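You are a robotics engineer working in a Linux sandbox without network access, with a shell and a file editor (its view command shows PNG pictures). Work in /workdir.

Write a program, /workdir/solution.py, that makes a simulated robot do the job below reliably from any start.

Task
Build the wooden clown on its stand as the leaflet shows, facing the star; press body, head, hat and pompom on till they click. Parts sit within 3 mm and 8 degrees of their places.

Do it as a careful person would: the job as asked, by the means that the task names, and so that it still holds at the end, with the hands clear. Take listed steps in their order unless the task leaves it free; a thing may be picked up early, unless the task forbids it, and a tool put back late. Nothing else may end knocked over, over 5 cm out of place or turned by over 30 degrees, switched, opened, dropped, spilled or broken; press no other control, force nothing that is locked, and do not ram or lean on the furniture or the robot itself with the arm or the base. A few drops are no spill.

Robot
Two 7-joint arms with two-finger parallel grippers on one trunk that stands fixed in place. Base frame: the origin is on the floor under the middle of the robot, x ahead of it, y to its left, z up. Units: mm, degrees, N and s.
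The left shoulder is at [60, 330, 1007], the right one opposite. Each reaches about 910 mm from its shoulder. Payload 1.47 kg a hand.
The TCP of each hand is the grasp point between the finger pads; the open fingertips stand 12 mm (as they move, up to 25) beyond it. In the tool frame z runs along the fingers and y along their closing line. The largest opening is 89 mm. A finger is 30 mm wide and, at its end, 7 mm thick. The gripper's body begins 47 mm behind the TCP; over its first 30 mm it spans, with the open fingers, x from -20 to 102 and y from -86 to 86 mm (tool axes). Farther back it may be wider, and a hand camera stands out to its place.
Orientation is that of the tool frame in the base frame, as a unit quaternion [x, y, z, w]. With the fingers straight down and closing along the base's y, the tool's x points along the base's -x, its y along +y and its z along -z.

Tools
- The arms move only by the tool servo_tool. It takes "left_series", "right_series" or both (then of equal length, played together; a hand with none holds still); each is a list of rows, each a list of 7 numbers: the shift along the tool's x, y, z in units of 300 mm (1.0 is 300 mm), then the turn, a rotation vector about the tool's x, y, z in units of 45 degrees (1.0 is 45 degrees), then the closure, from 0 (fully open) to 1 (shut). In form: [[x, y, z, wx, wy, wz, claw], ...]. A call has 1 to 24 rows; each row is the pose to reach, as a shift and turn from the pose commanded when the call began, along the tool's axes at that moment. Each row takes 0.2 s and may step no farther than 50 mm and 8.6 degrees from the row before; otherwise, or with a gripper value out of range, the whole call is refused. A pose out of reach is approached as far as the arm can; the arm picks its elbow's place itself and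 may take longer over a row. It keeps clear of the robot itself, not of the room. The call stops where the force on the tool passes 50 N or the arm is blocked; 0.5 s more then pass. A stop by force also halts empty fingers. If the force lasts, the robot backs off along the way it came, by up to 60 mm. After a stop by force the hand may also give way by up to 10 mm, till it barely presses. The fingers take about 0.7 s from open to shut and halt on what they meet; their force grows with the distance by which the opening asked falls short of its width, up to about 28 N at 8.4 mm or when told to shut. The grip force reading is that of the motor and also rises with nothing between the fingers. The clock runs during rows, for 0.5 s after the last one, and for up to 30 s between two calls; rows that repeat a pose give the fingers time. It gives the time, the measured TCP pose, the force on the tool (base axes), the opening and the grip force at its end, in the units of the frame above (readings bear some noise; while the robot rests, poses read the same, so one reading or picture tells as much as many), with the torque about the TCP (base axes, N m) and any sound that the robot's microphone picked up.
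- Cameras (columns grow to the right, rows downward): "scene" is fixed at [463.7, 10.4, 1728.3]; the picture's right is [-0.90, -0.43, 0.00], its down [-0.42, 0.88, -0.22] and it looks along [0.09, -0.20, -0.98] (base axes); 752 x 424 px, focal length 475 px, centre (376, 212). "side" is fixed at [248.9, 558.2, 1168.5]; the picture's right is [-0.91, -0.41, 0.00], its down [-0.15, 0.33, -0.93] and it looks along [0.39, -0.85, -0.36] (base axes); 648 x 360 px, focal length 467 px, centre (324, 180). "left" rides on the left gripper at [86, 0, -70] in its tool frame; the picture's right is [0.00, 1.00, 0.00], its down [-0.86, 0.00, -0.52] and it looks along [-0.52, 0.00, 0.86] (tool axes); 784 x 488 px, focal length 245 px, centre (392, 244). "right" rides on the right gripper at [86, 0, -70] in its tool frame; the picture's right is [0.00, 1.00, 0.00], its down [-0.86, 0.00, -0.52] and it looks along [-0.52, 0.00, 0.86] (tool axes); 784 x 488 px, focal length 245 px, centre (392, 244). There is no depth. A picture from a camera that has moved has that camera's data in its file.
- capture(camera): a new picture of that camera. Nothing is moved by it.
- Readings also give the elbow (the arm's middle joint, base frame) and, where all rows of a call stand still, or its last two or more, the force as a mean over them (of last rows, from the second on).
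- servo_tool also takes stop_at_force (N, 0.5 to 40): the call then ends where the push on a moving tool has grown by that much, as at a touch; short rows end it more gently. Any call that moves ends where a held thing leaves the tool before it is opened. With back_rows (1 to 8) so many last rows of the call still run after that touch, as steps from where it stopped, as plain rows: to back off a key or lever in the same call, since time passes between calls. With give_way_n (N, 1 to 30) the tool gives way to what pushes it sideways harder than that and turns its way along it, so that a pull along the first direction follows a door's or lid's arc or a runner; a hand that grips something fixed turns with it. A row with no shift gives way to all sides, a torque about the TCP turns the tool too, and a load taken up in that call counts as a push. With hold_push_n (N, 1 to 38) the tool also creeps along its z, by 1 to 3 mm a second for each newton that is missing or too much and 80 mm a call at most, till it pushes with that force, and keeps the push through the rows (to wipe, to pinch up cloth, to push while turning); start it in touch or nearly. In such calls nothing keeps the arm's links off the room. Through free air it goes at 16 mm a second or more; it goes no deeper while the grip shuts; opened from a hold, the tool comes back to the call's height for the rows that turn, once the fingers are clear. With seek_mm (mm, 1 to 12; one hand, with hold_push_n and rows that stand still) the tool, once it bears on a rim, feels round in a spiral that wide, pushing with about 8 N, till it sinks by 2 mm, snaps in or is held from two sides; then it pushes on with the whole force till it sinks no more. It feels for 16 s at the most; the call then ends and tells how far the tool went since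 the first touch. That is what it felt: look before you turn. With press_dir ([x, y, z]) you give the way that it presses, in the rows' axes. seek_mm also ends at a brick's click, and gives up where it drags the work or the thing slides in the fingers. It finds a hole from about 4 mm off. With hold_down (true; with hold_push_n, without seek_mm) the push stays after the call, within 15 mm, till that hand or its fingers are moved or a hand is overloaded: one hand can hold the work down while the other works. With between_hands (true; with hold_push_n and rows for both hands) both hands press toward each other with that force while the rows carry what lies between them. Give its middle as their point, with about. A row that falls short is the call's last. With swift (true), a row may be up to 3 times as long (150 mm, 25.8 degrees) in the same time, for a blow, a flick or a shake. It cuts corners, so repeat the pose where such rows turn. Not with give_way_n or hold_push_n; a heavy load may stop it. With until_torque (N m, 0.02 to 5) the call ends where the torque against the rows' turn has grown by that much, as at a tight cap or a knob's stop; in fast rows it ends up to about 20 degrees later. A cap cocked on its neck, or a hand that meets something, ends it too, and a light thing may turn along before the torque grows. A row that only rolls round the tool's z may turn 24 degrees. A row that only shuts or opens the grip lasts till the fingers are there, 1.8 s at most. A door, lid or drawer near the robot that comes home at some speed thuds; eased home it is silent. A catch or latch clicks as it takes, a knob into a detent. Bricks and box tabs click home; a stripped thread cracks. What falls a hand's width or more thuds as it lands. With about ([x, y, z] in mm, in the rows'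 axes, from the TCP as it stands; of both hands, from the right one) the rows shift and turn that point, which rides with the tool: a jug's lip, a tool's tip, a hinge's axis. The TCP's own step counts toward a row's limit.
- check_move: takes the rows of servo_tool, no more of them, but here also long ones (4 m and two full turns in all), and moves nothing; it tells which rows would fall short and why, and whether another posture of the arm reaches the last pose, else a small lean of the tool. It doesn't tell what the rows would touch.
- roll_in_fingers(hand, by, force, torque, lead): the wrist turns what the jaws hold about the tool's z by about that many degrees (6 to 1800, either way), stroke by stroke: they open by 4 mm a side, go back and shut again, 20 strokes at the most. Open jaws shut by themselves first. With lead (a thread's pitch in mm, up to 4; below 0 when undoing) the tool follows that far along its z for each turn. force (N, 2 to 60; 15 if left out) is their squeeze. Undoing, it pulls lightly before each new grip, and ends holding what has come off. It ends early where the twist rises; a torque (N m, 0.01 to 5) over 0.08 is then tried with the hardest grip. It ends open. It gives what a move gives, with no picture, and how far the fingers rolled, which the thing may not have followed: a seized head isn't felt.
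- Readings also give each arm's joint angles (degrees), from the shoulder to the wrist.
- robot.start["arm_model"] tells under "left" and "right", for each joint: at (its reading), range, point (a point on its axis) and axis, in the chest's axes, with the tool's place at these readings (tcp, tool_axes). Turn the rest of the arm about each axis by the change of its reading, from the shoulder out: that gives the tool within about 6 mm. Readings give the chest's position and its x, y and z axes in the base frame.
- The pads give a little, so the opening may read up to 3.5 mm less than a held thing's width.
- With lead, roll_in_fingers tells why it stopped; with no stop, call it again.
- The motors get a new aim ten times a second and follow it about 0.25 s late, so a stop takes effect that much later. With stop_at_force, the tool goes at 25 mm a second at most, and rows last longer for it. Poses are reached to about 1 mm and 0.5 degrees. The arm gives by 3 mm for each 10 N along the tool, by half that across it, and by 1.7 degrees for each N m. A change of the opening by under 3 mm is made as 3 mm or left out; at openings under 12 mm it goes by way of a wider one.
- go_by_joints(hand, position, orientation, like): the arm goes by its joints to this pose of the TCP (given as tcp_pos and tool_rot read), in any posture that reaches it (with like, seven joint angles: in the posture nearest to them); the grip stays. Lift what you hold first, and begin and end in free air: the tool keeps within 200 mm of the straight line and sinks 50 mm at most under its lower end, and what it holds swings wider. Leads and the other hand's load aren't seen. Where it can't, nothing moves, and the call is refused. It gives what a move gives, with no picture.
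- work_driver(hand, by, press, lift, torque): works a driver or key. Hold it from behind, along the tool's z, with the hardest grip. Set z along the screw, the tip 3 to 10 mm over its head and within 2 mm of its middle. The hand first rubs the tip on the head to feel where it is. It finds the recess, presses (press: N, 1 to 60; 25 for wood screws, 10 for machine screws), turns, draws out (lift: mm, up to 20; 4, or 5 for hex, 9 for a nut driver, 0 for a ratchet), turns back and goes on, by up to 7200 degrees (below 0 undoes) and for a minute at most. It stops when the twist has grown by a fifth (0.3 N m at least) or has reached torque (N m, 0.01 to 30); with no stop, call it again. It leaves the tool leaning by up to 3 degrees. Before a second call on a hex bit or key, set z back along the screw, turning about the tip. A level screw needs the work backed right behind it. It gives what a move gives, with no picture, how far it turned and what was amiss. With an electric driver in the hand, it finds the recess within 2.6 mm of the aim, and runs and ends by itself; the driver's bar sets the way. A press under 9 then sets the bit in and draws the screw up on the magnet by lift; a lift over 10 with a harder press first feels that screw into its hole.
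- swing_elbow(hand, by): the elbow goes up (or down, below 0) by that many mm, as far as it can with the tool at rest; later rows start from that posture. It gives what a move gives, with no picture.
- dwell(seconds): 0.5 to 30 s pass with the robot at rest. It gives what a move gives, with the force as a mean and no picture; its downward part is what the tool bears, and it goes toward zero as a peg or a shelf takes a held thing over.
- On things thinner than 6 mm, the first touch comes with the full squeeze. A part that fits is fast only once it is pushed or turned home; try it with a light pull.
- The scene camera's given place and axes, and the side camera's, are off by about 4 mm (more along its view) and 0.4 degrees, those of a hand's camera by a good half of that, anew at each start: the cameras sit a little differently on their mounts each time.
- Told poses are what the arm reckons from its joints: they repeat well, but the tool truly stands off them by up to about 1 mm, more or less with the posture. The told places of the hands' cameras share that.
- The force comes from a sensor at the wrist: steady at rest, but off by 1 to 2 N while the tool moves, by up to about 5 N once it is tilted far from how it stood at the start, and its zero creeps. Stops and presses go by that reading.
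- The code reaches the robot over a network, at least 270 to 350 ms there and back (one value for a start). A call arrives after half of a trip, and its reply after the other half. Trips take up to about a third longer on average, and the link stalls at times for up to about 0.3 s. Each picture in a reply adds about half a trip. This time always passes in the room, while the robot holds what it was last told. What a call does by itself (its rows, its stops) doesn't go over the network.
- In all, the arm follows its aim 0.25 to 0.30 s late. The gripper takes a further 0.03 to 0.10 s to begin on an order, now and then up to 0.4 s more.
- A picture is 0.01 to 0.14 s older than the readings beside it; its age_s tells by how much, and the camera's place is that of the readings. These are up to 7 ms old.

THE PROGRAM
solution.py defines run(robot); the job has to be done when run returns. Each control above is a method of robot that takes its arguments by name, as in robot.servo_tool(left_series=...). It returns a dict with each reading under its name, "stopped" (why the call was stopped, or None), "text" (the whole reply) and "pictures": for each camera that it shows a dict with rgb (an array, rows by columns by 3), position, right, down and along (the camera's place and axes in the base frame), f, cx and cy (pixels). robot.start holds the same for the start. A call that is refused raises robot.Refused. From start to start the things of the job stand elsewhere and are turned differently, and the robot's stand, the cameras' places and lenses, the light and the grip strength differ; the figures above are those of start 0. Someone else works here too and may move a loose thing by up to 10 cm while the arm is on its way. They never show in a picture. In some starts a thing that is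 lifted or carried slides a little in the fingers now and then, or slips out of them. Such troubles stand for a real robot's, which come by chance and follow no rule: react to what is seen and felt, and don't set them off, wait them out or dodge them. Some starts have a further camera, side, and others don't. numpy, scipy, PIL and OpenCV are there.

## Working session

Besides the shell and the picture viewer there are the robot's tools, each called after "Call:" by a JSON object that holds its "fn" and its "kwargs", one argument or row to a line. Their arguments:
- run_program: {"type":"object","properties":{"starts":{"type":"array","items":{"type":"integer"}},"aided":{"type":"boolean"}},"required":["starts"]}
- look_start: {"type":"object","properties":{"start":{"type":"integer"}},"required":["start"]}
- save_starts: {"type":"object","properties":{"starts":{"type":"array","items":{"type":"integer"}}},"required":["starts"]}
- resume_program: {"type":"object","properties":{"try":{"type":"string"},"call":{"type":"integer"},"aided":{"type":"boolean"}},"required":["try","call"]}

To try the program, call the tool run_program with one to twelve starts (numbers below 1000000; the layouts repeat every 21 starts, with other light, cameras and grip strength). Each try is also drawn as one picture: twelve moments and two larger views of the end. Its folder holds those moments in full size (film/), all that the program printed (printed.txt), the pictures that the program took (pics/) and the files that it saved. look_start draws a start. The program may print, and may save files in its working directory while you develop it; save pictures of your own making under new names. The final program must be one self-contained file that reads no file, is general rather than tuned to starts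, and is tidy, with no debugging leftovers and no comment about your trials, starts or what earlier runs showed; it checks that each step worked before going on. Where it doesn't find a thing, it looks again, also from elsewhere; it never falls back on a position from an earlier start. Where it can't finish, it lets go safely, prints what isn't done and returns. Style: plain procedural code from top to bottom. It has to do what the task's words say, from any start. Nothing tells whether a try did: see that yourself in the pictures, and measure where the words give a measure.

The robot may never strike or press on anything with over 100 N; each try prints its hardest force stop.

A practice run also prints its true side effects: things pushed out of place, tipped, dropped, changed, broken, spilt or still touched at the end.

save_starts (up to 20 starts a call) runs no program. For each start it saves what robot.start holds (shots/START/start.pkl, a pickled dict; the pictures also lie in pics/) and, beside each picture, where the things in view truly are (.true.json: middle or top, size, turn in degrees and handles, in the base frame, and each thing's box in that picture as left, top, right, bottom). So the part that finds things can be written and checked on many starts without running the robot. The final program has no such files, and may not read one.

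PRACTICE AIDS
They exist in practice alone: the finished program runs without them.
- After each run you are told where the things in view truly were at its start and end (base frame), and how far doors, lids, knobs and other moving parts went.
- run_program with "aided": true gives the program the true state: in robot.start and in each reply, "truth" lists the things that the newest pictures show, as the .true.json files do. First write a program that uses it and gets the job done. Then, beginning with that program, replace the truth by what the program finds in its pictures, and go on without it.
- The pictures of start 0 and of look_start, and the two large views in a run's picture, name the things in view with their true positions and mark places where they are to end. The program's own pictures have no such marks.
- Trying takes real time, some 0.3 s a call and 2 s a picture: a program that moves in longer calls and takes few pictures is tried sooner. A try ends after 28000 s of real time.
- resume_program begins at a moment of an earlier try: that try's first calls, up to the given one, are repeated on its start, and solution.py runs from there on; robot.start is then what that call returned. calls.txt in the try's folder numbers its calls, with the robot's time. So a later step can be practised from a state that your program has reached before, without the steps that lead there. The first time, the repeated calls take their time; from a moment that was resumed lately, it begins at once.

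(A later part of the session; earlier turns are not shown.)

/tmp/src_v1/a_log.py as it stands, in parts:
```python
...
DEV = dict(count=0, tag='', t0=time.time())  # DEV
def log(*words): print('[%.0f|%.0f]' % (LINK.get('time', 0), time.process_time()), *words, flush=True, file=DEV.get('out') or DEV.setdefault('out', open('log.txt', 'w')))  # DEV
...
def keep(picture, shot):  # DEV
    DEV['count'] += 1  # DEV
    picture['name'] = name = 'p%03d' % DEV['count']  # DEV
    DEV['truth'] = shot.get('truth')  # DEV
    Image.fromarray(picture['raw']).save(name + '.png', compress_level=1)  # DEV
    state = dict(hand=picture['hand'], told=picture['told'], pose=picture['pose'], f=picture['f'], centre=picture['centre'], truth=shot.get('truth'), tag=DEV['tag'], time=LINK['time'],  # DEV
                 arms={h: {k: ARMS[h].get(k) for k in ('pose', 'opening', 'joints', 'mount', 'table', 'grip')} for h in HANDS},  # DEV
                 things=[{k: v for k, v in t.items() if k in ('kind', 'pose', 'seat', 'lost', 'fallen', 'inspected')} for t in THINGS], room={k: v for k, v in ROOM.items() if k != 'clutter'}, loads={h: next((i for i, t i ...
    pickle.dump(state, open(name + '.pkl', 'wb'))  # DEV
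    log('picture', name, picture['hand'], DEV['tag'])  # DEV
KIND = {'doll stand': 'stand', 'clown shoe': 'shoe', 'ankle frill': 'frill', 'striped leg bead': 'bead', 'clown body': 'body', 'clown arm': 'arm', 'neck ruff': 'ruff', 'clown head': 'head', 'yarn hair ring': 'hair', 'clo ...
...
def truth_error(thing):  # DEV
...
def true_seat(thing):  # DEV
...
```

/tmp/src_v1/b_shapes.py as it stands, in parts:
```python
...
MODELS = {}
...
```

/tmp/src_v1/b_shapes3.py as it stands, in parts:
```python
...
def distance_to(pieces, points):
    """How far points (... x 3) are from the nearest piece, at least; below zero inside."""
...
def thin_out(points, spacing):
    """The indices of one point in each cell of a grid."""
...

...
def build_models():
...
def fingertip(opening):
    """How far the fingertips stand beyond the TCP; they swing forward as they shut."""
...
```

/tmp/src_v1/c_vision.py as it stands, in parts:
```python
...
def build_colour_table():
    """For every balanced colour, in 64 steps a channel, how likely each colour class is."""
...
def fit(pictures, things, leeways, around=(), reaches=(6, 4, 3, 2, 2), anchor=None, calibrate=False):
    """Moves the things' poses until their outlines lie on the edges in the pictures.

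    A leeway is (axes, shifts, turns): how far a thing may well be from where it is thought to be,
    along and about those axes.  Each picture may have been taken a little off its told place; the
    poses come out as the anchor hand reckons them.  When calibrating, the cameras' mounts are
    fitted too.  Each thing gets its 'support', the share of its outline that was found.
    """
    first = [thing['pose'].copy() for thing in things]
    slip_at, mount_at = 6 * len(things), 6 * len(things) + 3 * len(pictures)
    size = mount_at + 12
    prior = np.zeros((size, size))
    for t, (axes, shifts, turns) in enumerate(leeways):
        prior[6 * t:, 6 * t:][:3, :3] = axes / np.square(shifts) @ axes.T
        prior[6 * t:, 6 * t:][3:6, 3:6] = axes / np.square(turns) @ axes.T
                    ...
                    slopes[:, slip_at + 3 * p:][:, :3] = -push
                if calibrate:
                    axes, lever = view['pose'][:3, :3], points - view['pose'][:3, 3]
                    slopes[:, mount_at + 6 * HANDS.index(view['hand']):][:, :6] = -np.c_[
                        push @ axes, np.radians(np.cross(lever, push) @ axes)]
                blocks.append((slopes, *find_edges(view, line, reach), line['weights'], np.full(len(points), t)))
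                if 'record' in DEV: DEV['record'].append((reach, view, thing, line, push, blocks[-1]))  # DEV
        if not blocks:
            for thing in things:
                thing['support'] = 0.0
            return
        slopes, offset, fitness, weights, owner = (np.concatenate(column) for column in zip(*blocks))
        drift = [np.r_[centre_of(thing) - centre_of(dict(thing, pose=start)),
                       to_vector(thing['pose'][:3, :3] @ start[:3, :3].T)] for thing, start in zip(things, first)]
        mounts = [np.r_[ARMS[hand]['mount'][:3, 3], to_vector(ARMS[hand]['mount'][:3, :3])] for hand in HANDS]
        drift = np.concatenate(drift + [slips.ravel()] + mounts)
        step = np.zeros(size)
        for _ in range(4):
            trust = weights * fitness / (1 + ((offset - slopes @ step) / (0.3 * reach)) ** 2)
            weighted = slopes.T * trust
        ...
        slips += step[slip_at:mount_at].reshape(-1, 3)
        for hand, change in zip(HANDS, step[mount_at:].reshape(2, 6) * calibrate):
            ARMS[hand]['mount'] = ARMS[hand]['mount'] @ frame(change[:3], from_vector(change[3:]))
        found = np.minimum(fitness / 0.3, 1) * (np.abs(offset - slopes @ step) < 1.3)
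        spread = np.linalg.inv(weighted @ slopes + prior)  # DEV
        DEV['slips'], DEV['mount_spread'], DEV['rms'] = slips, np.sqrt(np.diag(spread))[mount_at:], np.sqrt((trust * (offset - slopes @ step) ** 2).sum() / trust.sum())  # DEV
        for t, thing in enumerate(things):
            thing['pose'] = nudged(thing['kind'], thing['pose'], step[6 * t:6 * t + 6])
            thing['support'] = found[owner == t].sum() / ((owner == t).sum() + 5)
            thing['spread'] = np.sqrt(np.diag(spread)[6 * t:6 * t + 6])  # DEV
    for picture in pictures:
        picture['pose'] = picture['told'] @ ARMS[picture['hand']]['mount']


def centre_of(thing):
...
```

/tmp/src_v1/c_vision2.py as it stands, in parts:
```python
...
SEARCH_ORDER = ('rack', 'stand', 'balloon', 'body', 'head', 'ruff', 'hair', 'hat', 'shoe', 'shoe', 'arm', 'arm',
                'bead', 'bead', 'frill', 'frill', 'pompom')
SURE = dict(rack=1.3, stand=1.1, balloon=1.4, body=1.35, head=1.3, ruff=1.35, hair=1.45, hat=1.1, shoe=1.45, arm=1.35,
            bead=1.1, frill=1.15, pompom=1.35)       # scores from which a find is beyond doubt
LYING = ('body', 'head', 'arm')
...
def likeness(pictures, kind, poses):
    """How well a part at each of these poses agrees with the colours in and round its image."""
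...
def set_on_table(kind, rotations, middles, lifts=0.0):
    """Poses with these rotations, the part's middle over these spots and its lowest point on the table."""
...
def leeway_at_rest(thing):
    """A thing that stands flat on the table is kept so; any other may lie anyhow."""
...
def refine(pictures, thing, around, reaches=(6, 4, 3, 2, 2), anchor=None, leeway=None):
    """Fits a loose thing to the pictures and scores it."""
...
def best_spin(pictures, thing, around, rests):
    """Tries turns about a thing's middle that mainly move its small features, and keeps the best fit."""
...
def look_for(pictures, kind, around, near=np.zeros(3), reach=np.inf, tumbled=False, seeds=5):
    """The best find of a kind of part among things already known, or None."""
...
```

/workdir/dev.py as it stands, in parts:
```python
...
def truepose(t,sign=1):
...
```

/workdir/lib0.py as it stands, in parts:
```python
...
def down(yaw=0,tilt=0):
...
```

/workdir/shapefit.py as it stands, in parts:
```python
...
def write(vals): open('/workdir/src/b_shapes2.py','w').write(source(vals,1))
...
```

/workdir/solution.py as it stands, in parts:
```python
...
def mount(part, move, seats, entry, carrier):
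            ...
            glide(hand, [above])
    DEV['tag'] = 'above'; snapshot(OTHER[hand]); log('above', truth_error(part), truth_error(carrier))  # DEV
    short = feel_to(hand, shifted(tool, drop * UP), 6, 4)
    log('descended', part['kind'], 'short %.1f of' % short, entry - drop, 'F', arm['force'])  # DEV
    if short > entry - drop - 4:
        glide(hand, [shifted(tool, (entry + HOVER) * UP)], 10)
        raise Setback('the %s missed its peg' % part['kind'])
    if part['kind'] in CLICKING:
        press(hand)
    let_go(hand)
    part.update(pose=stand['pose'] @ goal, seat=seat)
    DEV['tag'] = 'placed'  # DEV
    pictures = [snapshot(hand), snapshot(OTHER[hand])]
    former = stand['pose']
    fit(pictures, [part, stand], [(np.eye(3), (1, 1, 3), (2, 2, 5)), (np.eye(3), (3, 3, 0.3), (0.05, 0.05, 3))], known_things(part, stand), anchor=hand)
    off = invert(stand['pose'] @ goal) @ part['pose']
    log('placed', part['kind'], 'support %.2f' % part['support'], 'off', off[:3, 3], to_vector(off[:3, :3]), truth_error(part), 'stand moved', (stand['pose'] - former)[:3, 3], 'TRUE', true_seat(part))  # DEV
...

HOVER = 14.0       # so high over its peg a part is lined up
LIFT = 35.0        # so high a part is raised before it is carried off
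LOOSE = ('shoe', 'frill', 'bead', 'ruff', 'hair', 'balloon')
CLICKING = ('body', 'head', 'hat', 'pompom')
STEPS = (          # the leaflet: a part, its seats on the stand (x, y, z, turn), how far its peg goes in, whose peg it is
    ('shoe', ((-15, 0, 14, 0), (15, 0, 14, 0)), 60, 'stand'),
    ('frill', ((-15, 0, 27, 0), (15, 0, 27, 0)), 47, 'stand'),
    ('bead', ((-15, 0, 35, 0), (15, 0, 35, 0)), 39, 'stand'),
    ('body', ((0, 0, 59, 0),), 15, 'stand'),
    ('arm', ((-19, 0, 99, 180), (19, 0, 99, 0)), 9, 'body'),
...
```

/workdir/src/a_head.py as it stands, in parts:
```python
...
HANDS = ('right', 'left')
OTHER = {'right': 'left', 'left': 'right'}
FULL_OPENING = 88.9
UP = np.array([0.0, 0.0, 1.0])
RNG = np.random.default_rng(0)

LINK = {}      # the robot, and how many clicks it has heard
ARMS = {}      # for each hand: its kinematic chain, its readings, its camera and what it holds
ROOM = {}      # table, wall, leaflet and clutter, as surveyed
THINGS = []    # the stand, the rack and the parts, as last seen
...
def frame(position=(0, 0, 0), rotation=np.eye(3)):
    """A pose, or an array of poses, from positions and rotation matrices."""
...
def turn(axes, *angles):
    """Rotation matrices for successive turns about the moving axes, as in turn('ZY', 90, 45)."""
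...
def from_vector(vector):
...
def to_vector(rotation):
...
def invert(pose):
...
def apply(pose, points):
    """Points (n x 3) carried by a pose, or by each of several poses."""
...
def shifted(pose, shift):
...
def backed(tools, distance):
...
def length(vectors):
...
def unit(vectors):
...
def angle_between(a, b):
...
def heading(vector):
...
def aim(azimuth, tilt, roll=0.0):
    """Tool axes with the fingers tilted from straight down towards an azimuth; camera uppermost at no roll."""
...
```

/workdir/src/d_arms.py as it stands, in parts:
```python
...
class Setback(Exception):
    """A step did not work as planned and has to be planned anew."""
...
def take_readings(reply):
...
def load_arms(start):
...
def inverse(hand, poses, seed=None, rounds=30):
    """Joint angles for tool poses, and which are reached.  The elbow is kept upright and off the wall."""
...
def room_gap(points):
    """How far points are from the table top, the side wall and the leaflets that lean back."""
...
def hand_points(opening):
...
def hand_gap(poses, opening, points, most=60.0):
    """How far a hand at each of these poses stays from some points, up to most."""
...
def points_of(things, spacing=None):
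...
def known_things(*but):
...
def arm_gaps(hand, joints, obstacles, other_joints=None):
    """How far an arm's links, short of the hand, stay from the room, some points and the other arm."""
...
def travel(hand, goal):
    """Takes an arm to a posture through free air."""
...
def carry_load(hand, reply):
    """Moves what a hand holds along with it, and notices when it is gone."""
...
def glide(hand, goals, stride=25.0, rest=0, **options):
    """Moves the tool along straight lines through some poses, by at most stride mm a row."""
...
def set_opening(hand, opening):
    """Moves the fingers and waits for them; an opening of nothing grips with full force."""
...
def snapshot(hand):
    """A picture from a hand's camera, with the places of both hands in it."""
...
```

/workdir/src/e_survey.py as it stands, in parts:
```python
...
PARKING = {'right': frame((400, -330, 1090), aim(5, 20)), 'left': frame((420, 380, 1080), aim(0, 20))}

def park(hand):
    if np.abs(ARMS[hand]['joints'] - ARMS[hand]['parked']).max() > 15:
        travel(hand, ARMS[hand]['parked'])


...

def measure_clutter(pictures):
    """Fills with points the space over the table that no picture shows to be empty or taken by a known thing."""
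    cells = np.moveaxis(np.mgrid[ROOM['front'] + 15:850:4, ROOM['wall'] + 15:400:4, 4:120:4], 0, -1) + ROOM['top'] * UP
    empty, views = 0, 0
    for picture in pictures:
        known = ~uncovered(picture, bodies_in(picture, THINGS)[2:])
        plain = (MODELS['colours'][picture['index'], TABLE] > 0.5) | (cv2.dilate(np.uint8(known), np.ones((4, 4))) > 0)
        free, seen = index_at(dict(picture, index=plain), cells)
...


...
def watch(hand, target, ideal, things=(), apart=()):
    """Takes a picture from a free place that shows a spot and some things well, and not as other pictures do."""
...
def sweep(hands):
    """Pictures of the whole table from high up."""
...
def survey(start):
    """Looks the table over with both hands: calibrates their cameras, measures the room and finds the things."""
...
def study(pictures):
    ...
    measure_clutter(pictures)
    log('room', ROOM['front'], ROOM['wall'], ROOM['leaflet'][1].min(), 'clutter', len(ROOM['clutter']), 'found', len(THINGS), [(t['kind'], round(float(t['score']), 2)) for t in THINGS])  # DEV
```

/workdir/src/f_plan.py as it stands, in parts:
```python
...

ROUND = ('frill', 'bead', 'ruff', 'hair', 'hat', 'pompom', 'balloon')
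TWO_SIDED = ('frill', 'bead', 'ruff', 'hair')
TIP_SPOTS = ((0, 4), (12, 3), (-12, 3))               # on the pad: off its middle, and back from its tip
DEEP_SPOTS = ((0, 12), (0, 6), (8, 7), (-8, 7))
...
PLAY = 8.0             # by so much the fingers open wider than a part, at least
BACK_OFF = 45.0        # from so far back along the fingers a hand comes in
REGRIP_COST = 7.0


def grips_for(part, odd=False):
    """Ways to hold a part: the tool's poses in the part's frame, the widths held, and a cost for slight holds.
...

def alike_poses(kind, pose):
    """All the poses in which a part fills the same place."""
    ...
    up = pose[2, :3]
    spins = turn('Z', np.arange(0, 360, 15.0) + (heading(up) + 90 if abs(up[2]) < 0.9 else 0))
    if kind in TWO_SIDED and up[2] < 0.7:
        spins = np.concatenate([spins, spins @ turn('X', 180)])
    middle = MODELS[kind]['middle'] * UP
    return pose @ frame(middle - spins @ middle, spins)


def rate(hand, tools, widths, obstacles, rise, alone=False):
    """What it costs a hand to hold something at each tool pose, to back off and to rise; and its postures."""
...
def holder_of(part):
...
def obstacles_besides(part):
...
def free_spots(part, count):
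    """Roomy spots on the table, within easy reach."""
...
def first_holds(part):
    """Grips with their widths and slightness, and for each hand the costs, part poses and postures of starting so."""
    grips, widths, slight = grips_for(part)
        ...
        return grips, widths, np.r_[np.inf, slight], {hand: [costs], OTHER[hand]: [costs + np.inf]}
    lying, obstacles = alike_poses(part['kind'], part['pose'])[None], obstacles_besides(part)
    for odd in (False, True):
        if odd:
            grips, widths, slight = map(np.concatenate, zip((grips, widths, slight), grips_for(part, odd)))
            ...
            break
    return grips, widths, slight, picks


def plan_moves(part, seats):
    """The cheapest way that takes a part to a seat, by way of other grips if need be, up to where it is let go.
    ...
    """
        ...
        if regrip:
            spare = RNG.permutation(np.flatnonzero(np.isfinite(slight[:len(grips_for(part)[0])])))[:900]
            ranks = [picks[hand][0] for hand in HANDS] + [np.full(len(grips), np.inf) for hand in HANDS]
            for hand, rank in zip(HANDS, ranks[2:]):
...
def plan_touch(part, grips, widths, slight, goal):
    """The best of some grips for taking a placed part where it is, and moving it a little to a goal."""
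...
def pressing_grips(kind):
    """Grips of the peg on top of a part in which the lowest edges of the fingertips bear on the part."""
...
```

```bash
cd /workdir && python3 - <<'EOF'
def sub(f,a,b,n=1):
    s=open(f).read(); assert s.count(a)>=1,(f,a); 
    assert n!=1 or s.count(a)==1,(f,a,s.count(a))
    open(f,'w').write(s.replace(a,b))
f='src/f_plan.py'
sub(f,"""            spare = RNG.permutation(np.flatnonzero(np.isfinite(slight[:len(grips_for(part)[0])])))[:900]
""","""            spare = RNG.permutation(np.flatnonzero(np.isfinite(slight)))[:900]
""")
sub(f,"""    lying, obstacles = alike_poses(part['kind'], part['pose'])[None], obstacles_besides(part)
    for odd in (False, True):
""","""    lying, obstacles, plain = alike_poses(part['kind'], part['pose'])[None], obstacles_besides(part), len(grips)
    for odd in (False, True):
""")
sub(f,"""            break
    return grips, widths, slight, picks
""","""            break
    slight[plain:] = np.inf
    return grips, widths, slight, picks
""")
sub(f,'''    """Grips with their widths and slightness, and for each hand the costs, part poses and postures of starting so."""''',
'''    """Grips, their widths, their costs as later grips, and for each hand their rating as the first grip."""''')
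f='src/c_vision.py'
sub(f,"""            for thing in things:
                thing['support'] = 0.0
            return
""","""            for thing in things:
                thing.update(support=0.0, shown=0)
            return
""")
sub(f,"""            thing['support'] = found[owner == t].sum() / ((owner == t).sum() + 5)
""","""            thing['shown'] = (owner == t).sum()
            thing['support'] = found[owner == t].sum() / (thing['shown'] + 5)
""")
sub(f,"Each thing gets its 'support', the share of its outline that was found.","Each thing gets 'shown', how many points of its outline are in view, and\n    'support', the share of them that was found.")
f='src/e_survey.py'
sub(f,"""def park(hand):
    if np.abs(ARMS[hand]['joints'] - ARMS[hand]['parked']).max() > 15:
""","""def park(hand):
    \"\"\"Takes an empty hand out of the way; a load stays over the table.\"\"\"
    if ARMS[hand]['load'] is None and np.abs(ARMS[hand]['joints'] - ARMS[hand]['parked']).max() > 15:
""")
sub(f,"""    measure_clutter(pictures)
    log(""","""    measure_clutter(pictures)
    for kind in SEARCH_ORDER[1:]:
        if sum(thing['kind'] == kind for thing in THINGS) < SEARCH_ORDER.count(kind):
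            THINGS.append(dict(kind=kind, pose=None, lost=True, score=0))
    log(""")
sub(f,"""'found', len(THINGS), [(t['kind'], round(float(t['score']), 2)) for t in THINGS])""","""'found', len(known_things()), ' '.join('%s %.2f' % (t['kind'], t['score']) for t in THINGS))""")
f='src/a_head.py'
sub(f,"""LINK = {} ""","""STEPS = dict(      # the leaflet: each part's seats on the stand (x, y, z, turn), how far its peg goes in, and whose it is
    shoe=dict(seats=((-15, 0, 14, 0), (15, 0, 14, 0)), entry=60, carrier='stand'),
    frill=dict(seats=((-15, 0, 27, 0), (15, 0, 27, 0)), entry=47, carrier='stand'),
    bead=dict(seats=((-15, 0, 35, 0), (15, 0, 35, 0)), entry=39, carrier='stand'),
    body=dict(seats=((0, 0, 59, 0),), entry=15, carrier='stand'),
    arm=dict(seats=((-19, 0, 98.5, 180), (19, 0, 98.5, 0)), entry=9.5, carrier='body'),
    ruff=dict(seats=((0, 0, 112, 0),), entry=23, carrier='body'),
    head=dict(seats=((0, 0, 120, 0),), entry=15, carrier='body'),
    hair=dict(seats=((0, 0, 160, 0),), entry=20, carrier='head'),
    hat=dict(seats=((0, 0, 168, 0),), entry=12, carrier='head'),
    pompom=dict(seats=((0, 0, 194, 0),), entry=7, carrier='hat'),
    balloon=dict(seats=((42, 28, 2, 0),), entry=12, carrier='stand'))
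CLICKING = dict(body=(52.8, 8), head=(39.9, 5.8), hat=(25.9, 5), pompom=(16, 0))   # top face and width of the peg on it
LOOSE = ('shoe', 'frill', 'bead', 'ruff', 'hair', 'balloon')
ROUND = ('frill', 'bead', 'ruff', 'hair', 'hat', 'pompom', 'balloon')
TWO_SIDED = ('frill', 'bead', 'ruff', 'hair')

LINK = {} """)
f='src/f_plan.py'
sub(f,"""ROUND = ('frill', 'bead', 'ruff', 'hair', 'hat', 'pompom', 'balloon')
TWO_SIDED = ('frill', 'bead', 'ruff', 'hair')
""","")
sub(f,"""REGRIP_COST = 7.0
""","""HOVER = 14.0           # so high over its peg a part is lined up
LIFT = 35.0            # so high a part is raised before it is carried off
REGRIP_COST = 7.0
""")
sub('src/a_log.py',"('kind', 'pose', 'seat', 'lost', 'fallen', 'inspected')","('kind', 'pose', 'seat', 'lost', 'fallen', 'inspected', 'clicked', 'score', 'fault', 'misses')")
EOF
cat > src/g_hands.py <<'EOF'
# ---------------------------------------------------------------- keeping track of things

STAND_LEEWAY = (np.eye(3), (2, 2, 0.3), (0.05, 0.05, 2))
CARRIER_LEEWAY = (np.eye(3), (1.5, 1.5, 1), (0.7, 0.7, 2))
PLACED_LEEWAY = (np.eye(3), (1, 1, 3), (2, 2, 8))


def the(kind):
    return next(thing for thing in THINGS if thing['kind'] == kind)


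def placed_things():
    return [thing for thing in THINGS if 'seat' in thing]


def is_missing(thing):
    """Whether the last fit showed that a thing is not where it was thought to be."""
    return thing['shown'] >= 20 and thing['support'] < 0.35


def misfit(kind, pose, place):
    """How far a part is off a place: sideways, upward, tilted, and turned about the upright."""
    off = invert(place) @ pose
    if kind in TWO_SIDED and off[2, 2] < 0:
        off = off @ frame(2 * MODELS[kind]['middle'][2] * UP, turn('X', 180))
    return length(off[:2, 3]), off[2, 3], angle_between(off[:3, 2], UP), 0.0 if kind in ROUND else heading(off[:3, 0])


def views_of(spot, slopes, things=()):
    """Close pictures of a spot from several sides, each at its own angle from straight down."""
    pictures = []
    for hand in sorted(HANDS, key=lambda hand: length(spot - ARMS[hand]['pivots'][0])):
        if ARMS[hand]['load'] is None and len(pictures) < len(slopes):
            park(OTHER[hand])
            for i, slope in list(enumerate(slopes))[len(pictures):]:
                azimuth = heading(spot - ARMS[hand]['pivots'][0]) + (-45, 45, 0)[i % 3]
                try:
                    pictures.append(watch(hand, spot, aim(azimuth, slope)[:, 2], things, pictures))
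                except NoWay:
                    break
    return pictures


def check_presence(thing, picture):
    """Fits a thing to a new picture, if it is about where it was; else it counts as lost."""
    former = dict(thing)
    axes, shifts, turns = leeway_at_rest(thing)
    leeway = (axes, np.minimum(shifts, (4, 4, 0.4)), np.minimum(turns, (1.5, 1.5, 6)))
    fit([picture], [thing], [leeway], known_things(thing), anchor=picture['hand'])
    moved = length(centre_of(thing) - centre_of(former))
    log('still there?', thing['kind'], 'support %.2f of %d moved' % (thing['support'], thing['shown']), centre_of(thing) - centre_of(former), to_vector(thing['pose'][:3, :3] @ former['pose'][:3, :3].T), truth_error(thing))  # DEV
    if is_missing(thing) or moved > 8:
        thing.update(pose=former['pose'], lost='seat' not in thing, looked=False)
        raise Setback('the %s is not where it was' % thing['kind'])
    if thing['kind'] == 'stand':
        move_stand(former['pose'])


def move_stand(former, but=()):
    """Carries the placed parts along with the stand."""
    for thing in placed_things():
        if all(thing is not other for other in but):
            thing['pose'] = the('stand')['pose'] @ invert(former) @ thing['pose']


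def inspect(part):
    """Looks closely at how a loose part lies."""
    pictures = views_of(centre_of(part), (55, 55), [part])
    part['looked'] = True
    if pictures:
        around = known_things(part)
        rival = look_for(pictures, part['kind'], around, centre_of(part), 25, tumbled=True)
        best = refine(pictures, dict(part), around)
        if rival and rival['score'] > best['score'] + 0.05 * (part['kind'] not in LYING):
            best = rival
        if part['kind'] in LYING:
            best = best_spin(pictures, best, around, MODELS[part['kind']]['rests'])
        part.update(pose=best['pose'], score=best['score'], lost=best['score'] < SURE[part['kind']] - 0.3)
        log('inspected', part['kind'], 'score %.2f' % best['score'], truth_error(part))  # DEV


def search(thing, pictures, near, reach):
    """Looks for a lost thing in some pictures, and closer at a doubtful find; tells whether it is found."""
    kind, former = thing['kind'], thing['pose']
    around = [other for other in known_things(thing) if kind != 'stand' or 'seat' not in other]
    finds = []
    for tumbled in (False, True)[:1 + (kind != 'stand')]:
        finds += filter(None, [look_for(pictures, kind, around, near, reach, tumbled, 10)])
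        if finds and finds[0]['score'] > SURE[kind] and not thing.get('fallen'):
            break
    finds.sort(key=lambda find: -find['score'] - 0.05 * (find['pose'][2, 2] > 0.999))
    for find in finds:
        if SURE[kind] - 0.6 < find['score'] < SURE[kind] and kind != 'stand':
            THINGS.append(find)
            try:
                inspect(find)
            finally:
                THINGS.pop()
        if find['score'] > SURE[kind] - (0.3 if kind == 'stand' else 0.2):
            log('found again', kind, centre_of(find), 'score %.2f' % find['score'], truth_error(find))  # DEV
            thing.update(pose=find['pose'], score=find['score'], lost=False, looked=find.get('looked', False))
            if kind == 'stand' and former is not None:
                move_stand(former)
            return True
    return False


def find_again(thing):
    """Looks for a lost thing: near where it was, keeping above wherever it may be now, then all over the table."""
    clutter = ROOM['clutter']
    try:
        if thing['pose'] is not None:
            spot = centre_of(thing) * [1, 1, 0] + (ROOM['top'] + 10) * UP
            tall = points_of([thing] + placed_things() * (thing['kind'] == 'stand'))[:, 2].max()
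            lid = spot + np.mgrid[-130:131:13, -130:131:13, 0:1].reshape(3, -1).T
            lid[:, 2] = ROOM['top'] + 45 if thing.get('fallen') else tall
            ROOM['clutter'] = np.r_[clutter, lid[length(lid[:, :2] - spot[:2]) < 135]]
            pictures = views_of(spot * [1, 1, 0] + (lid[0, 2] + 30) * UP, (25, 25, 10))
            ROOM['clutter'] = clutter
            if search(thing, pictures, spot, 190):
                return
        for hand in HANDS:
            put_away(hand)
        if not search(thing, sweep(HANDS), np.zeros(3), np.inf):
            raise Setback('the %s is nowhere to be seen' % thing['kind'])
    finally:
        if not thing['lost']:
            clutter = clutter[distance_to(MODELS[thing['kind']]['core'], apply(invert(thing['pose']), clutter)) > 12]
        ROOM['clutter'] = clutter


def hold_leeway(hand):
    """A part hardly shifts across the pads.  A small fuzzy one shows its tilt too poorly to go by."""
    vague = ARMS[hand]['load']['kind'] in ('frill', 'pompom')
    return ARMS[hand]['pose'][:3, :3], (3, 0.5, 3), (1.5, 1.5, 1.5) if vague else (4, 8, 4)


def slid_pose(hand, pictures):
    """Of the poses to which a held part may have slid or rolled, the one that best agrees with the pictures."""
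    arm, count = ARMS[hand], 400
    kind, grips = arm['load']['kind'], arm['grip'][None]
    pads, spine = frame((fingertip(arm['opening']) - 6) * UP), frame(8 * UP)
    for scale in (1, 0.6, 0.3, 0.15):
        steps = RNG.normal(0, scale, (count, 7)) * (4, 0.3, 4, 4, 18, 4, 30 * (kind == 'arm'))
        grips = (pads @ frame(steps[:, :3], from_vector(steps[:, 3:6])) @ invert(pads) @ grips[np.arange(count) % len(grips)]
                 @ spine @ frame(rotation=turn('X', steps[:, 6])) @ invert(spine))
        grips = grips[np.argsort(-likeness(pictures, kind, arm['pose'] @ grips))[:10]]
    return arm['pose'] @ grips[0]


def measure_hold(hand, pictures):
    """Finds how a part sits in a hand, and tells whether it has slid.  One picture only shows a clear slide."""
    arm = ARMS[hand]
    part, around = arm['load'], known_things(arm['load'])
    kind = part['kind']
    best = refine(pictures, dict(part), around, (10, 6, 4, 3, 2), hand, hold_leeway(hand))
    if best['support'] < 0.6 or kind == 'arm':
        rival = refine(pictures, dict(part, pose=slid_pose(hand, pictures)), around, (6, 4, 3, 2), hand, hold_leeway(hand))
        log('  rival score %.2f support %.2f against %.2f %.2f' % (rival['score'], rival['support'], best['score'], best['support']), truth_error(rival))  # DEV
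        best = rival if rival['score'] > best['score'] + 0.05 else best
    side, height, tilt, spin = misfit(kind, best['pose'], part['pose'])
    slid = length(centre_of(best) - centre_of(part)) > 4 or max(tilt, abs(spin)) > 11
    change = invert(arm['pose']) @ best['pose'] @ invert(arm['grip'])  # DEV
    log('hold', kind, len(pictures), 'support %.2f of %d score %.2f' % (best['support'], best['shown'], best['score']), 'shift', (centre_of(best) - centre_of(part)) @ arm['pose'][:3, :3], 'turn', to_vector(change[:3, :3]), truth_error(best), 'SLID' * int(slid))  # DEV
    if is_missing(best):
        carry_load(hand, take_readings(LINK['robot'].dwell(seconds=1.5)))
        put_away(hand)
        raise Setback('the %s is not seen in the %s hand' % (kind, hand))
    if slid or len(pictures) > 1:
        arm['grip'], part['pose'] = invert(arm['pose']) @ best['pose'], best['pose']
    return slid


def check_hold(hand, pictures):
    if measure_hold(hand, pictures):
        raise Setback('the %s has slid in the fingers' % ARMS[hand]['load']['kind'])


def measure_seat(part, seat, pictures, hand):
    """Fits a part with the stand and with what carries it; gives its seat in the base frame, as a hand reckons."""
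    stand, carrier = the('stand'), the(STEPS[part['kind']]['carrier'])
    things = [part, stand] + [carrier] * (carrier is not stand)
    leeways = [hold_leeway(hand) if holder_of(part) else PLACED_LEEWAY, STAND_LEEWAY, CARRIER_LEEWAY]
    formers = [thing['pose'] for thing in things]
    fit(pictures, things, leeways[:len(things)], known_things(*things), (8, 5, 3, 2, 2), hand)
    log('  fitted', ' '.join('%s %.2f/%d %s' % (t['kind'], t['support'], t['shown'], truth_error(t)) for t in things), 'spread', part.get('spread', np.zeros(6)).round(1))  # DEV
    if is_missing(carrier):
        for thing, pose in zip(things, formers):
            thing['pose'] = pose
        stand['lost'] = True
        raise Setback('the stand is not where it was')
    move_stand(formers[1], things)
    if holder_of(part):
        ARMS[hand]['grip'] = invert(ARMS[hand]['pose']) @ part['pose']
    place = stand['pose'] @ seat
    if carrier is stand:
        return place
    sag = carrier['pose'] @ invert(stand['pose'] @ carrier['seat'])
    return frame((sag @ place)[:3, 3], place[:3, :3])


def judge_seat(part, pictures):
    """Notes as a placed part's fault what the pictures show to be wrong with it; more lenient after each correction."""
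    place = measure_seat(part, part['seat'], pictures, pictures[0]['hand'])
    side, height, tilt, spin = misfit(part['kind'], part['pose'], place)
    leniency = min(part.get('corrections', 0), 3)
    if is_missing(part) or side > 4 or tilt > 20:
        part['fault'] = 'is off its peg'
    elif part['kind'] in CLICKING and not part['clicked']:
        part['fault'] = 'has not clicked'
    elif abs(height) > 2.1 + 0.3 * leniency or abs(spin) > 3.5 + 1.3 * leniency:
        part['fault'] = 'sits askew'
    else:
        part['fault'] = None
    log('SEAT', part['kind'], 'side %.1f height %.1f tilt %.1f spin %.1f' % (side, height, tilt, spin), part['fault'], 'TRUE', true_seat(part))  # DEV
    return place


# ---------------------------------------------------------------- handling

def go_to(hand, pose, posture):
    joints, reached = inverse(hand, pose, posture, 14)
    if not reached[0]:
        raise Setback('the %s arm does not reach' % hand)
    travel(hand, joints[0])


def feel_to(hand, goal, force=6.0, stride=5.0):
    """Moves the tool straight to a pose, or till it touches, and leaves no push; tells how far it stays short."""
    arm = ARMS[hand]
    free = arm['force']
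    for _ in range(4):
        before = arm['pose'][:3, 3]
        stopped = glide(hand, [goal], stride, stop_at_force=force)['stopped']
        short = (goal - arm['pose'])[:3, 3]
        if not stopped or length(arm['pose'][:3, 3] - before) < 1.5:
            break
    if not stopped and length(short) > 1.2 and (free - arm['force']) @ unit(short) > 1.5:
        glide(hand, [shifted(arm['pose'], -0.8 * short)])
    return length(short)


def press(hand):
    """Pushes straight down, harder and harder, until a click is heard or the hand slides; then eases off."""
    arm, clicks = ARMS[hand], LINK['clicks']
    start, free, asked = arm['pose'][:3, 3], arm['force'], np.zeros(3)
    for _ in range(24):
        step = -2.2 * UP + 0.3 * (arm['force'] - free) * [1, 1, 0]
        if glide(hand, [shifted(arm['pose'], step)], rest=1)['stopped']:
            return
        asked += step
        if LINK['clicks'] > clicks or start[2] - arm['pose'][2, 3] > 5.5 or (arm['force'] - free)[2] > 43:
            break
    log('pressed', 'F', arm['force'] - free, 'moved', arm['pose'][:3, 3] - start, 'asked', asked, 'CLICK' * (LINK['clicks'] > clicks))  # DEV
    glide(hand, [shifted(arm['pose'], 0.92 * (arm['pose'][:3, 3] - start - asked))], 6)


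def roomy_opening(tool, width, obstacles):
    """The widest useful opening that leaves the fingers as much room as a narrow one."""
    openings = [min(width + extra, FULL_OPENING) for extra in (PLAY, 14, 22)]
    gaps = [min(hand_gap(np.array([tool, backed(tool, 20)]), opening, obstacles, 5).min(),
                room_gap(apply(tool, hand_points(opening))).min() + 3) for opening in openings]
    return [opening for opening, gap in zip(openings, gaps) if gap >= min(gaps[0], 4)][-1]


def reach_for(part, move):
    """Brings the open hand before a part and looks; gives the tool's pose for the grip."""
    hand, former = move['hand'], part['pose']
    tool = move['place'] @ move['grip']
    park(OTHER[hand])
    go_to_open(hand, tool, move['posture'], roomy_opening(tool, move['width'], obstacles_besides(part)))
    check_presence(part, snapshot(hand))
    change = part['pose'] @ invert(former)
    pads = backed(tool, 5 - fingertip(move['width']))[:3, 3]
    swing = turn('Z', 0 if part['kind'] in ROUND else to_vector(change[:3, :3])[2])
    return frame(apply(change, pads[None])[0] * [1, 1, 0] + pads * UP, swing) @ shifted(tool, -pads)


def go_to_open(hand, tool, posture, opening):
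    """Brings a hand with some opening to where it comes in from; it travels with the narrower opening."""
    if opening < ARMS[hand]['opening']:
        set_opening(hand, opening)
    go_to(hand, backed(tool, BACK_OFF), posture)
    if opening > ARMS[hand]['opening'] + 1:
        set_opening(hand, opening)


def come_in(hand, tool):
    """Comes in along the fingers; tells whether they got there."""
    glide(hand, [backed(tool, BACK_OFF - 12)])
    short = feel_to(hand, tool)
    if 1.0 < short < 4:
        glide(hand, [shifted(ARMS[hand]['pose'], UP)])
    return short < 4


def take_hold(hand, part, tool, width):
    arm = ARMS[hand]
    start = arm['pose']
    if come_in(hand, tool):
        set_opening(hand, 0)
        log('gripped', part['kind'], 'opening', arm['opening'], 'of', width)  # DEV
        if max(EMPTY, width - 14) < arm['opening'] < width + 5:
            across = arm['pose'][:3, 1]
            part['pose'] = shifted(part['pose'], across * (across @ (arm['pose'] - tool)[:3, 3]))
            arm.update(load=part, grip=invert(arm['pose']) @ part['pose'], width=width)
            return
        set_opening(hand, max(width, arm['opening']) + PLAY)
    glide(hand, [start])
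    part.update(misses=part.get('misses', 0) + 1, looked=False, fallen=True)
    raise Setback('the %s hand got no hold of the %s' % (hand, part['kind']))


def let_go(hand):
    """Opens the fingers a little and backs off along them."""
    arm = ARMS[hand]
    arm['load'] = None
    set_opening(hand, max(arm['width'], arm['opening']) + PLAY)
    glide(hand, [backed(arm['pose'], BACK_OFF)], 10)


def put_away(hand):
    """Lowers what a hand holds onto a free spot of the table, however it lies in the fingers."""
    arm = ARMS[hand]
    part = arm['load']
    if part is None:
        return
    park(OTHER[hand])
    for spot in free_spots(part, 6):
        azimuth, height = heading(spot - arm['pivots'][0]), 45 + 2 * MODELS[part['kind']]['radius']
        tools = frame(spot + (ROOM['top'] + height) * UP, aim(azimuth, np.array([10, 30, 45])))
        joints, reached = inverse(hand, tools)
        try:
            if reached.any():
                travel(hand, joints[reached.argmax()])
                break
        except NoWay:
            continue
    feel_to(hand, shifted(arm['pose'], (ROOM['top'] + 12 - arm['pose'][2, 3]) * UP), 3)
    let_go(hand)
    part.update(lost=True, fallen=True)


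def pick(part, move):
    hand = move['hand']
    take_hold(hand, part, reach_for(part, move), move['width'])
    way = part['pose'][:3, 2] if part['kind'] == 'balloon' and part['pose'][2, 2] > 0.9 else UP
    glide(hand, [shifted(ARMS[hand]['pose'], LIFT * way)], 8)
    check_hold(hand, [snapshot(hand)])


def set_down(part, move):
    hand = move['hand']
    arm = ARMS[hand]
    park(OTHER[hand])
    go_to(hand, shifted(move['place'] @ invert(arm['grip']), LIFT * UP), move['posture'])
    check_hold(hand, [snapshot(hand)])
    tool = move['place'] @ invert(arm['grip'])
    tool = shifted(tool, max(0, 1 - room_gap(apply(tool, hand_points(arm['opening']))).min()) * UP)
    glide(hand, [shifted(tool, 15 * UP)])
    feel_to(hand, shifted(tool, -UP), 4, 3)
    let_go(hand)
    part.update(pose=move['place'], looked=False, fallen=True)
    check_presence(part, snapshot(hand))


def meeting_place(part, move):
    """A pose of the part, low over a free stretch of table, at which both hands can hold it; with their postures."""
    taker, giver = move['hand'], OTHER[move['hand']]
    grips = {giver: invert(ARMS[giver]['grip']), taker: move['grip']}
    widths = {giver: ARMS[giver]['width'], taker: move['width']}
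    across = unit(grips['right'][:3, 2] - grips['left'][:3, 2])
    count, obstacles = 1500, obstacles_besides(part)
    axes = (from_vector(RNG.normal(0, 22, (count, 3)) * [1, 0, 1]) @ turn('Y', RNG.uniform(0, 360, count))
            @ Rotation.align_vectors([0, 1, 0], across)[0].as_matrix())
    spots = RNG.uniform((ROOM['front'] + 50, -300, 60), (700, 150, 230), (count, 3)) + ROOM['top'] * UP
    places = frame(spots - axes @ MODELS[part['kind']]['middle'], axes)
    flat = obstacles[thin_out(obstacles * [1, 1, 0], 12), :2]
    costs = ((spots[:, 2] - ROOM['top']) / 50 + np.maximum(0, 600 - spots[:, 0]) / 40
             + np.maximum(0, 60 - length(spots[:, None, :2] - flat).min(1)) / 30)
    live, postures = np.arange(count), {hand: np.zeros((count, 7)) for hand in HANDS}
    for hand in HANDS:
        tools = places[live] @ grips[hand]
        cost, postures[hand][live] = rate(hand, tools, np.full(len(live), widths[hand]), obstacles, 0, alone=True)
        costs[live] += cost + np.where(hand_gap(tools, widths[hand], obstacles, 30) > 25, 0, np.inf)
        live = live[np.isfinite(costs[live])]
    if len(live):
        live = live[arm_gaps('right', postures['right'][live], obstacles, postures['left'][live]) > 15]
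    if not len(live):
        raise Setback('the hands find no place to meet')
    best = live[costs[live].argmin()]
    log('meeting', spots[best], 'cost %.1f' % costs[best], len(live), 'tools', [(places[best] @ grips[h])[:3, 2] for h in HANDS])  # DEV
    return places[best], {hand: postures[hand][best] for hand in HANDS}


def pass_over(part, move):
    taker, giver = move['hand'], OTHER[move['hand']]
    place, postures = meeting_place(part, move)
    park(taker)
    travel(giver, postures[giver])
    fingers = hand_points(ARMS[giver]['width'] + PLAY)
    tool = part['pose'] @ move['grip']
    go_to_open(taker, tool, postures[taker], roomy_opening(tool, move['width'], apply(ARMS[giver]['pose'], fingers)))
    pictures = [snapshot(hand) for hand in HANDS]
    check_hold(giver, pictures)
    if hand_gap((part['pose'] @ move['grip'])[None], ARMS[taker]['opening'], apply(ARMS[giver]['pose'], fingers))[0] < 0:
        raise Setback('the fingers are in the way of each other')
    seen = refine(pictures, dict(part), known_things(part), (3, 2, 2), taker, (np.eye(3), (3, 3, 3), (1, 1, 1)))
    ARMS[giver]['load'], part['pose'] = None, seen['pose']
    try:
        take_hold(taker, part, seen['pose'] @ move['grip'], move['width'])
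    except Setback:
        ARMS[giver]['load'] = part
        raise
    let_go(giver)
    check_hold(taker, [snapshot(hand) for hand in HANDS])


def side_views(hand, part, spot):
    """Pictures of a held part and the peg at a spot, taken from two sides by the free hand."""
    pictures, carrier = [], the(STEPS[part['kind']]['carrier'])
    for side in (-35, 35):
        azimuth = heading(spot - ARMS[hand]['pivots'][0]) + side
        try:
            pictures.append(watch(hand, spot + 5 * UP, aim(azimuth, 70)[:, 2], [part, carrier], pictures))
        except NoWay:
            break
    return pictures


def line_up(hand, part, seat, pictures):
    """Brings a held part just over its peg, looking again after each correction; gives the tool's pose at the seat."""
    arm, kind = ARMS[hand], part['kind']
    watchers = [hand] + [OTHER[hand]] * bool(pictures)
    for _ in range(4):
        place = measure_seat(part, seat, pictures + [snapshot(hand)], hand)
        if kind in ROUND:
            place = min(alike_poses(kind, place, True), key=lambda pose: angle_between(pose[:3, 2], part['pose'][:3, 2]) // 90)
            place = place @ frame(rotation=turn('Z', to_vector(place[:3, :3].T @ part['pose'][:3, :3])[2]))
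        tool = place @ invert(arm['grip'])
        above = shifted(tool, (STEPS[kind]['entry'] + 4) * UP)
        shift, swing = (above - arm['pose'])[:3, 3], length(to_vector(above[:3, :3] @ arm['pose'][:3, :3].T))
        log('  line up: shift', shift, 'swing %.1f' % swing)  # DEV
        glide(hand, [shifted(above, 4 * UP)] * int(length(shift[:2]) > 2 or swing > 5) + [above], 10)
        if length((arm['pose'] - above)[:2, 3]) > 0.3:
            glide(hand, [above])
        if length(shift) < 2 and swing < 4:
            break
        pictures = [snapshot(watcher) for watcher in watchers[1:]]
    return tool


def mount(part, move):
    hand, stand, kind = move['hand'], the('stand'), part['kind']
    arm, entry, clicks = ARMS[hand], STEPS[kind]['entry'], LINK['clicks']
    seat = min(free_seats(kind), key=lambda seat: misfit(kind, move['place'], stand['pose'] @ seat)[0])
    drop = misfit(kind, move['place'], stand['pose'] @ seat)[1]
    park(OTHER[hand])
    go_to(hand, shifted(move['place'] @ invert(arm['grip']), (entry - drop + HOVER) * UP), move['posture'])
    check_presence(stand, snapshot(hand))
    pictures = side_views(OTHER[hand], part, (stand['pose'] @ seat)[:3, 3] + entry * UP)
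    check_hold(hand, pictures + [snapshot(hand)])
    tool = line_up(hand, part, seat, pictures)
    tool = shifted(tool, RNG.normal(0, min(0.3 * part.get('misses', 0), 1), 3) * [1, 1, 0])
    if feel_to(hand, shifted(tool, max(drop, entry - 7) * UP), 4, 1.5) < 4.5:
        feel_to(hand, shifted(tool, drop * UP), 6, 4)
    place = measure_seat(part, seat, [snapshot(each) for each in HANDS], hand)
    side, height, tilt, spin = misfit(kind, part['pose'], place)
    log('descended', kind, 'side %.1f height %.1f of %.0f tilt %.1f spin %.1f' % (side, height, drop, tilt, spin), 'hand', (arm['pose'] - tool)[:3, 3], 'F', arm['force'])  # DEV
    if is_missing(part) or side > 3.5 or height > entry - 2.5 or tilt > 20:
        glide(hand, [shifted(arm['pose'], (tool[2, 3] + entry + HOVER - arm['pose'][2, 3]) * UP)], 10)
        part['misses'] = part.get('misses', 0) + 1
        raise Setback('the %s missed its peg' % kind)
    if abs(spin) > 1.5 or height > drop + 3:
        feel_to(hand, place @ frame(min(0, drop + 1 - height) * UP, turn('Z', -spin)) @ invert(place) @ arm['pose'])
    if kind in CLICKING and LINK['clicks'] == clicks:
        if not DEV.get('no grip press'):  # DEV
            pass  # DEV
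        press(hand)
    part.update(seat=seat, clicked=LINK['clicks'] > clicks, fault='is not checked', looked=False)
    try:
        let_go(hand)
    finally:
        part['pose'] = place
    judge_seat(part, [snapshot(hand), snapshot(OTHER[hand])])


def straighten(part, place):
    """Takes a placed part again, and turns it and pushes it to where it belongs."""
    move = plan_touch(part, *grips_for(part), place)
    hand = move['hand']
    take_hold(hand, part, reach_for(part, move), move['width'])
    feel_to(hand, place @ invert(ARMS[hand]['grip']), 8, 2)
    let_go(hand)
    part['pose'] = place


def press_home(part, place):
    """Presses on the top of a placed part with the fingertips, which hold its peg between them."""
    move = plan_touch(part, *pressing_grips(part['kind']), part['pose'])
    hand, clicks = move['hand'], LINK['clicks']
    ARMS[hand]['width'] = move['width']
    if come_in(hand, reach_for(part, move)):
        set_opening(hand, 0)
        press(hand)
    let_go(hand)
    part.update(pose=place, clicked=LINK['clicks'] > clicks, misses=part.get('misses', 0) + 1)


def put_right(part):
    """Takes a closer look at a placed part that seems faulty, and mends what this shows."""
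    pictures = views_of(centre_of(part), (65, 50), [part])
    if not pictures:
        raise Setback('the %s cannot be looked at' % part['kind'])
    place = judge_seat(part, pictures)
    if part['fault'] == 'is off its peg':
        del part['seat']
        part.update(lost=True, fallen=True)
    elif part['fault'] == 'has not clicked':
        press_home(part, place)
    elif part['fault']:
        part['corrections'] = part.get('corrections', 0) + 1
        straighten(part, place)
EOF
cat > src/h_job.py <<'EOF'
# ---------------------------------------------------------------- the job

ACTIONS = {'pick': pick, 'pass': pass_over, 'set down': set_down, 'mount': mount}


def free_seats(kind):
    taken = [thing['seat'][0, 3] for thing in placed_things() if thing['kind'] == kind]
    return [frame(seat[:3], turn('Z', seat[3])) for seat in STEPS[kind]['seats'] if seat[0] not in taken]


def unfinished(kind):
    """The parts of a kind that do not yet sit as they should, the one to work on first."""
    parts = [thing for thing in THINGS if thing['kind'] == kind and ('seat' not in thing or thing['fault'])]
    return sorted(parts, key=lambda part: (not holder_of(part), 'seat' not in part, part.get('setbacks', 0) // 3,
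                                           not part.get('fallen'), not part.get('lost')))


def advance(part):
    """Does the next thing that a part needs."""
    kind, stand = part['kind'], the('stand')
    if stand.get('lost'):
        return find_again(stand)
    if part.get('lost'):
        return find_again(part)
    if 'seat' in part and not holder_of(part):
        return put_right(part)
    doubtful = kind in ('arm', 'head') or part.get('fallen') or part['score'] < SURE[kind]
    if doubtful and not part.get('looked') and not holder_of(part):
        return inspect(part)
    for move in plan_moves(part, [stand['pose'] @ seat for seat in free_seats(kind)]):
        DEV['tag'] = kind + ' ' + move['action']; log('==', DEV['tag'], move['hand'], 'tilt %.0f' % angle_between((move.get('place', np.eye(4)) @ move['grip'])[:3, 2], -UP), 'width', move['width'])  # DEV
        ACTIONS[move['action']](part, move)


def do_step(kind):
    """Works on the parts of one step of the leaflet; tells whether they all sit as they should."""
    for _ in range(12 + 8 * len(STEPS[kind]['seats'])):
        if not unfinished(kind):
            break
        part = unfinished(kind)[0]
        try:
            advance(part)
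        except Setback as setback:
            log('SETBACK', setback)  # DEV
            print(setback)
            part['setbacks'] = part.get('setbacks', 0) + 1
    return not unfinished(kind)


def check_clown():
    """Looks the finished clown over for parts that have been disturbed since they were placed."""
    DEV['tag'] = 'check'  # DEV
    pictures = views_of(centre_of(the('body')), (70, 70, 45), placed_things())
    for part in placed_things() if pictures else []:
        part['corrections'] = part.get('corrections', 0) + 2
        judge_seat(part, pictures)


def clear_hands():
    for hand in HANDS:
        try:
            put_away(hand)
            park(hand)
        except Setback as setback:
            print(setback)


def run(robot):
    LINK['robot'] = robot
    build_models()
    build_colour_table()
    load_arms(robot.start)
    try:
        survey(robot.start)
        if all(do_step(kind) for kind in STEPS):
            check_clown()
            all(do_step(kind) for kind in STEPS)
    except Setback as setback:
        print(setback)
    clear_hands()
    left = [part for kind in STEPS for part in unfinished(kind)]
    for part in left:
        print('not done: the %s %s' % (part['kind'], part['fault'] if 'seat' in part else 'is not mounted'))
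    print('the clown is built' if THINGS and not left else 'the clown is not finished')
EOF
python3 - <<'EOF'
def sub(f,a,b,n=1):
    s=open(f).read(); assert s.count(a)==1,(f,a,s.count(a))
    open(f,'w').write(s.replace(a,b))
f='/workdir/src/g_hands.py'
sub(f,"""        if kind in ROUND:
            place = min(alike_poses(kind, place, True), key=lambda pose: angle_between(pose[:3, 2], part['pose'][:3, 2]) // 90)
            place = place""","""        if kind in ROUND:
            place = place @ flip(kind) if part['pose'][2, 2] < 0 else place
            place = place""")
sub(f,"off = off @ frame(2 * MODELS[kind]['middle'][2] * UP, turn('X', 180))","off = off @ flip(kind)")
sub(f,"""        if not DEV.get('no grip press'):  # DEV
            pass  # DEV
        press(hand)""","""        press(hand)""")
sub(f,"if kind in CLICKING and LINK['clicks'] == clicks:","if DEV.get('peg press'): pass  # DEV\n    if kind in CLICKING and LINK['clicks'] == clicks:")
sub(f,"    if DEV.get('peg press'): pass  # DEV\n","    if DEV.get('peg press'): clicks += 1  # DEV\n")
f='/workdir/src/f_plan.py'
sub(f,"""    spins = turn('Z', np.arange(0, 360, 15.0) + (heading(up) + 90 if abs(up[2]) < 0.9 else 0))
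    if kind in TWO_SIDED and up[2] < 0.7:
        spins = np.concatenate([spins, spins @ turn('X', 180)])
    middle = MODELS[kind]['middle'] * UP
    return pose @ frame(middle - spins @ middle, spins)
""","""    spins = frame(rotation=turn('Z', np.arange(0, 360, 15.0) + (heading(up) + 90 if abs(up[2]) < 0.9 else 0)))
    return pose @ (np.r_[spins, spins @ flip(kind)] if kind in TWO_SIDED and up[2] < 0.7 else spins)
""")
sub(f,"""def alike_poses(kind, pose):""","""def flip(kind):
    \"\"\"Turns a two-sided ring over, in its own frame.\"\"\"
    return frame(2 * MODELS[kind]['middle'][2] * UP, turn('X', 180))


def alike_poses(kind, pose):""")
EOF
cat > /tmp/tp.py <<'EOF'
exec(open('/workdir/dev.py').read())
DEV['out']=open('/dev/null','w')
def layout(n):
    T={}
    for f in glob.glob(f'/workdir/shots/{n}/pics/*.true.json')+glob.glob(f'/workdir/shots/{n}/*.true.json'):
        d=json.load(open(f)); d=d if isinstance(d,list) else d.get('things',d)
        for t in d: T[(t['name'],tuple(t['centre']))]=t
    load_arms(pickle.load(open(f'/workdir/shots/{n}/start.pkl','rb')))
    THINGS.clear()
    for t in T.values():
        t=dict(t,kind=KIND[t['name']]); p=truepose(t,1 if t['kind']!='arm' else RNG.choice([-1,1]))
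        if t['kind']!='balloon' and not (t['kind']=='arm' and t['tilt']<20): p=set_on_table(t['kind'],p[:3,:3],apply(p,MODELS[t['kind']]['middle'][None])[0])
        THINGS.append(dict(kind=t['kind'],pose=p))
    y=[t for t in THINGS if t['kind']=='balloon'][0]['pose'][1,3]
    THINGS.append(dict(kind='rack',pose=frame((640,y+3,740))))
    ROOM.update(top=740.0, front=490.0, wall=y-600, leaflet=([0],[858.0]), clutter=np.zeros((0,3)))
    for h in HANDS: ARMS[h]['parked']=ARMS[h]['joints']=inverse(h,PARKING[h])[0][0]
def simulate(n):
    layout(n); stand=[t for t in THINGS if t['kind']=='stand'][0]; out=[]; T0=time.process_time()
    for kind in STEPS:
        for part in [t for t in THINGS if t['kind']==kind]:
            s=kind+':'; t0=time.process_time(); seats=free_seats(kind)
            for _ in range(4):
                try: ms=plan_moves(part,[stand['pose']@x for x in seats])
                except Setback as e: s+='FAIL(%s)'%str(e)[:10]; part.update(seat=seats[0],pose=stand['pose']@seats[0]); break
                for m in ms:
                    if m['action']=='mount':
                        seat=min(seats,key=lambda x:misfit(kind,m['place'],stand['pose']@x)[0])
                        part.update(seat=seat,pose=stand['pose']@seat); d=misfit(kind,m['place'],part['pose'])[1]
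                        s+='M%d'%angle_between((m['place']@m['grip'])[:3,2],-UP)+('^%d'%(d+.5) if d>1 else '')
                        if kind in CLICKING:
                            try: m=plan_touch(part,*pressing_grips(kind),part['pose']); s+='p%d'%angle_between((m['place']@m['grip'])[:3,2],-UP)
                            except Setback: s+='pFAIL'
                        elif kind not in ROUND:
                            p=part['pose']; part['pose']=p@frame(rotation=turn('Z',RNG.choice([-10,10])))
                            try: plan_touch(part,*grips_for(part),p)
                            except Setback: s+='sFAIL'
                            part['pose']=p
                    elif m['action']=='set down': part['pose']=m['place']; s+='_'
                    else: s+=('>' if m['action']=='pass' else '')+m['hand'][0].upper()
                if 'seat' in part: break
            out.append(s+('(%.0fs)'%(time.process_time()-t0) if time.process_time()-t0>12 else ''))
    print(n,'%.0fs'%(time.process_time()-T0),' '.join(out),flush=True)
if __name__=='__main__':
    for n in sys.argv[1].split(','): simulate(int(n))
EOF
python3 build.py; OMP_NUM_THREADS=1 timeout 500 python3 /tmp/tp.py 12,0
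```

```text
2181 lines
12 59s shoe:RM30 shoe:R_RM15 frill:RM15 frill:RM60 bead:RM45 bead:RM45 body:R_RM45p10 arm:RM70 arm:R>L>RM30 ruff:RM30 head:L>RM15p10 hair:RM45 hat:RM45p10 pompom:RM45p10 balloon:RM60
0 43s shoe:RM30 shoe:RM15 frill:RM60 frill:RM15 bead:RM45 bead:RM45 body:RM90p10 arm:LM55 arm:RM73 ruff:RM45 head:R>LM30p10 hair:RM45 hat:RM45p10 pompom:RM45p10 balloon:RM45
```

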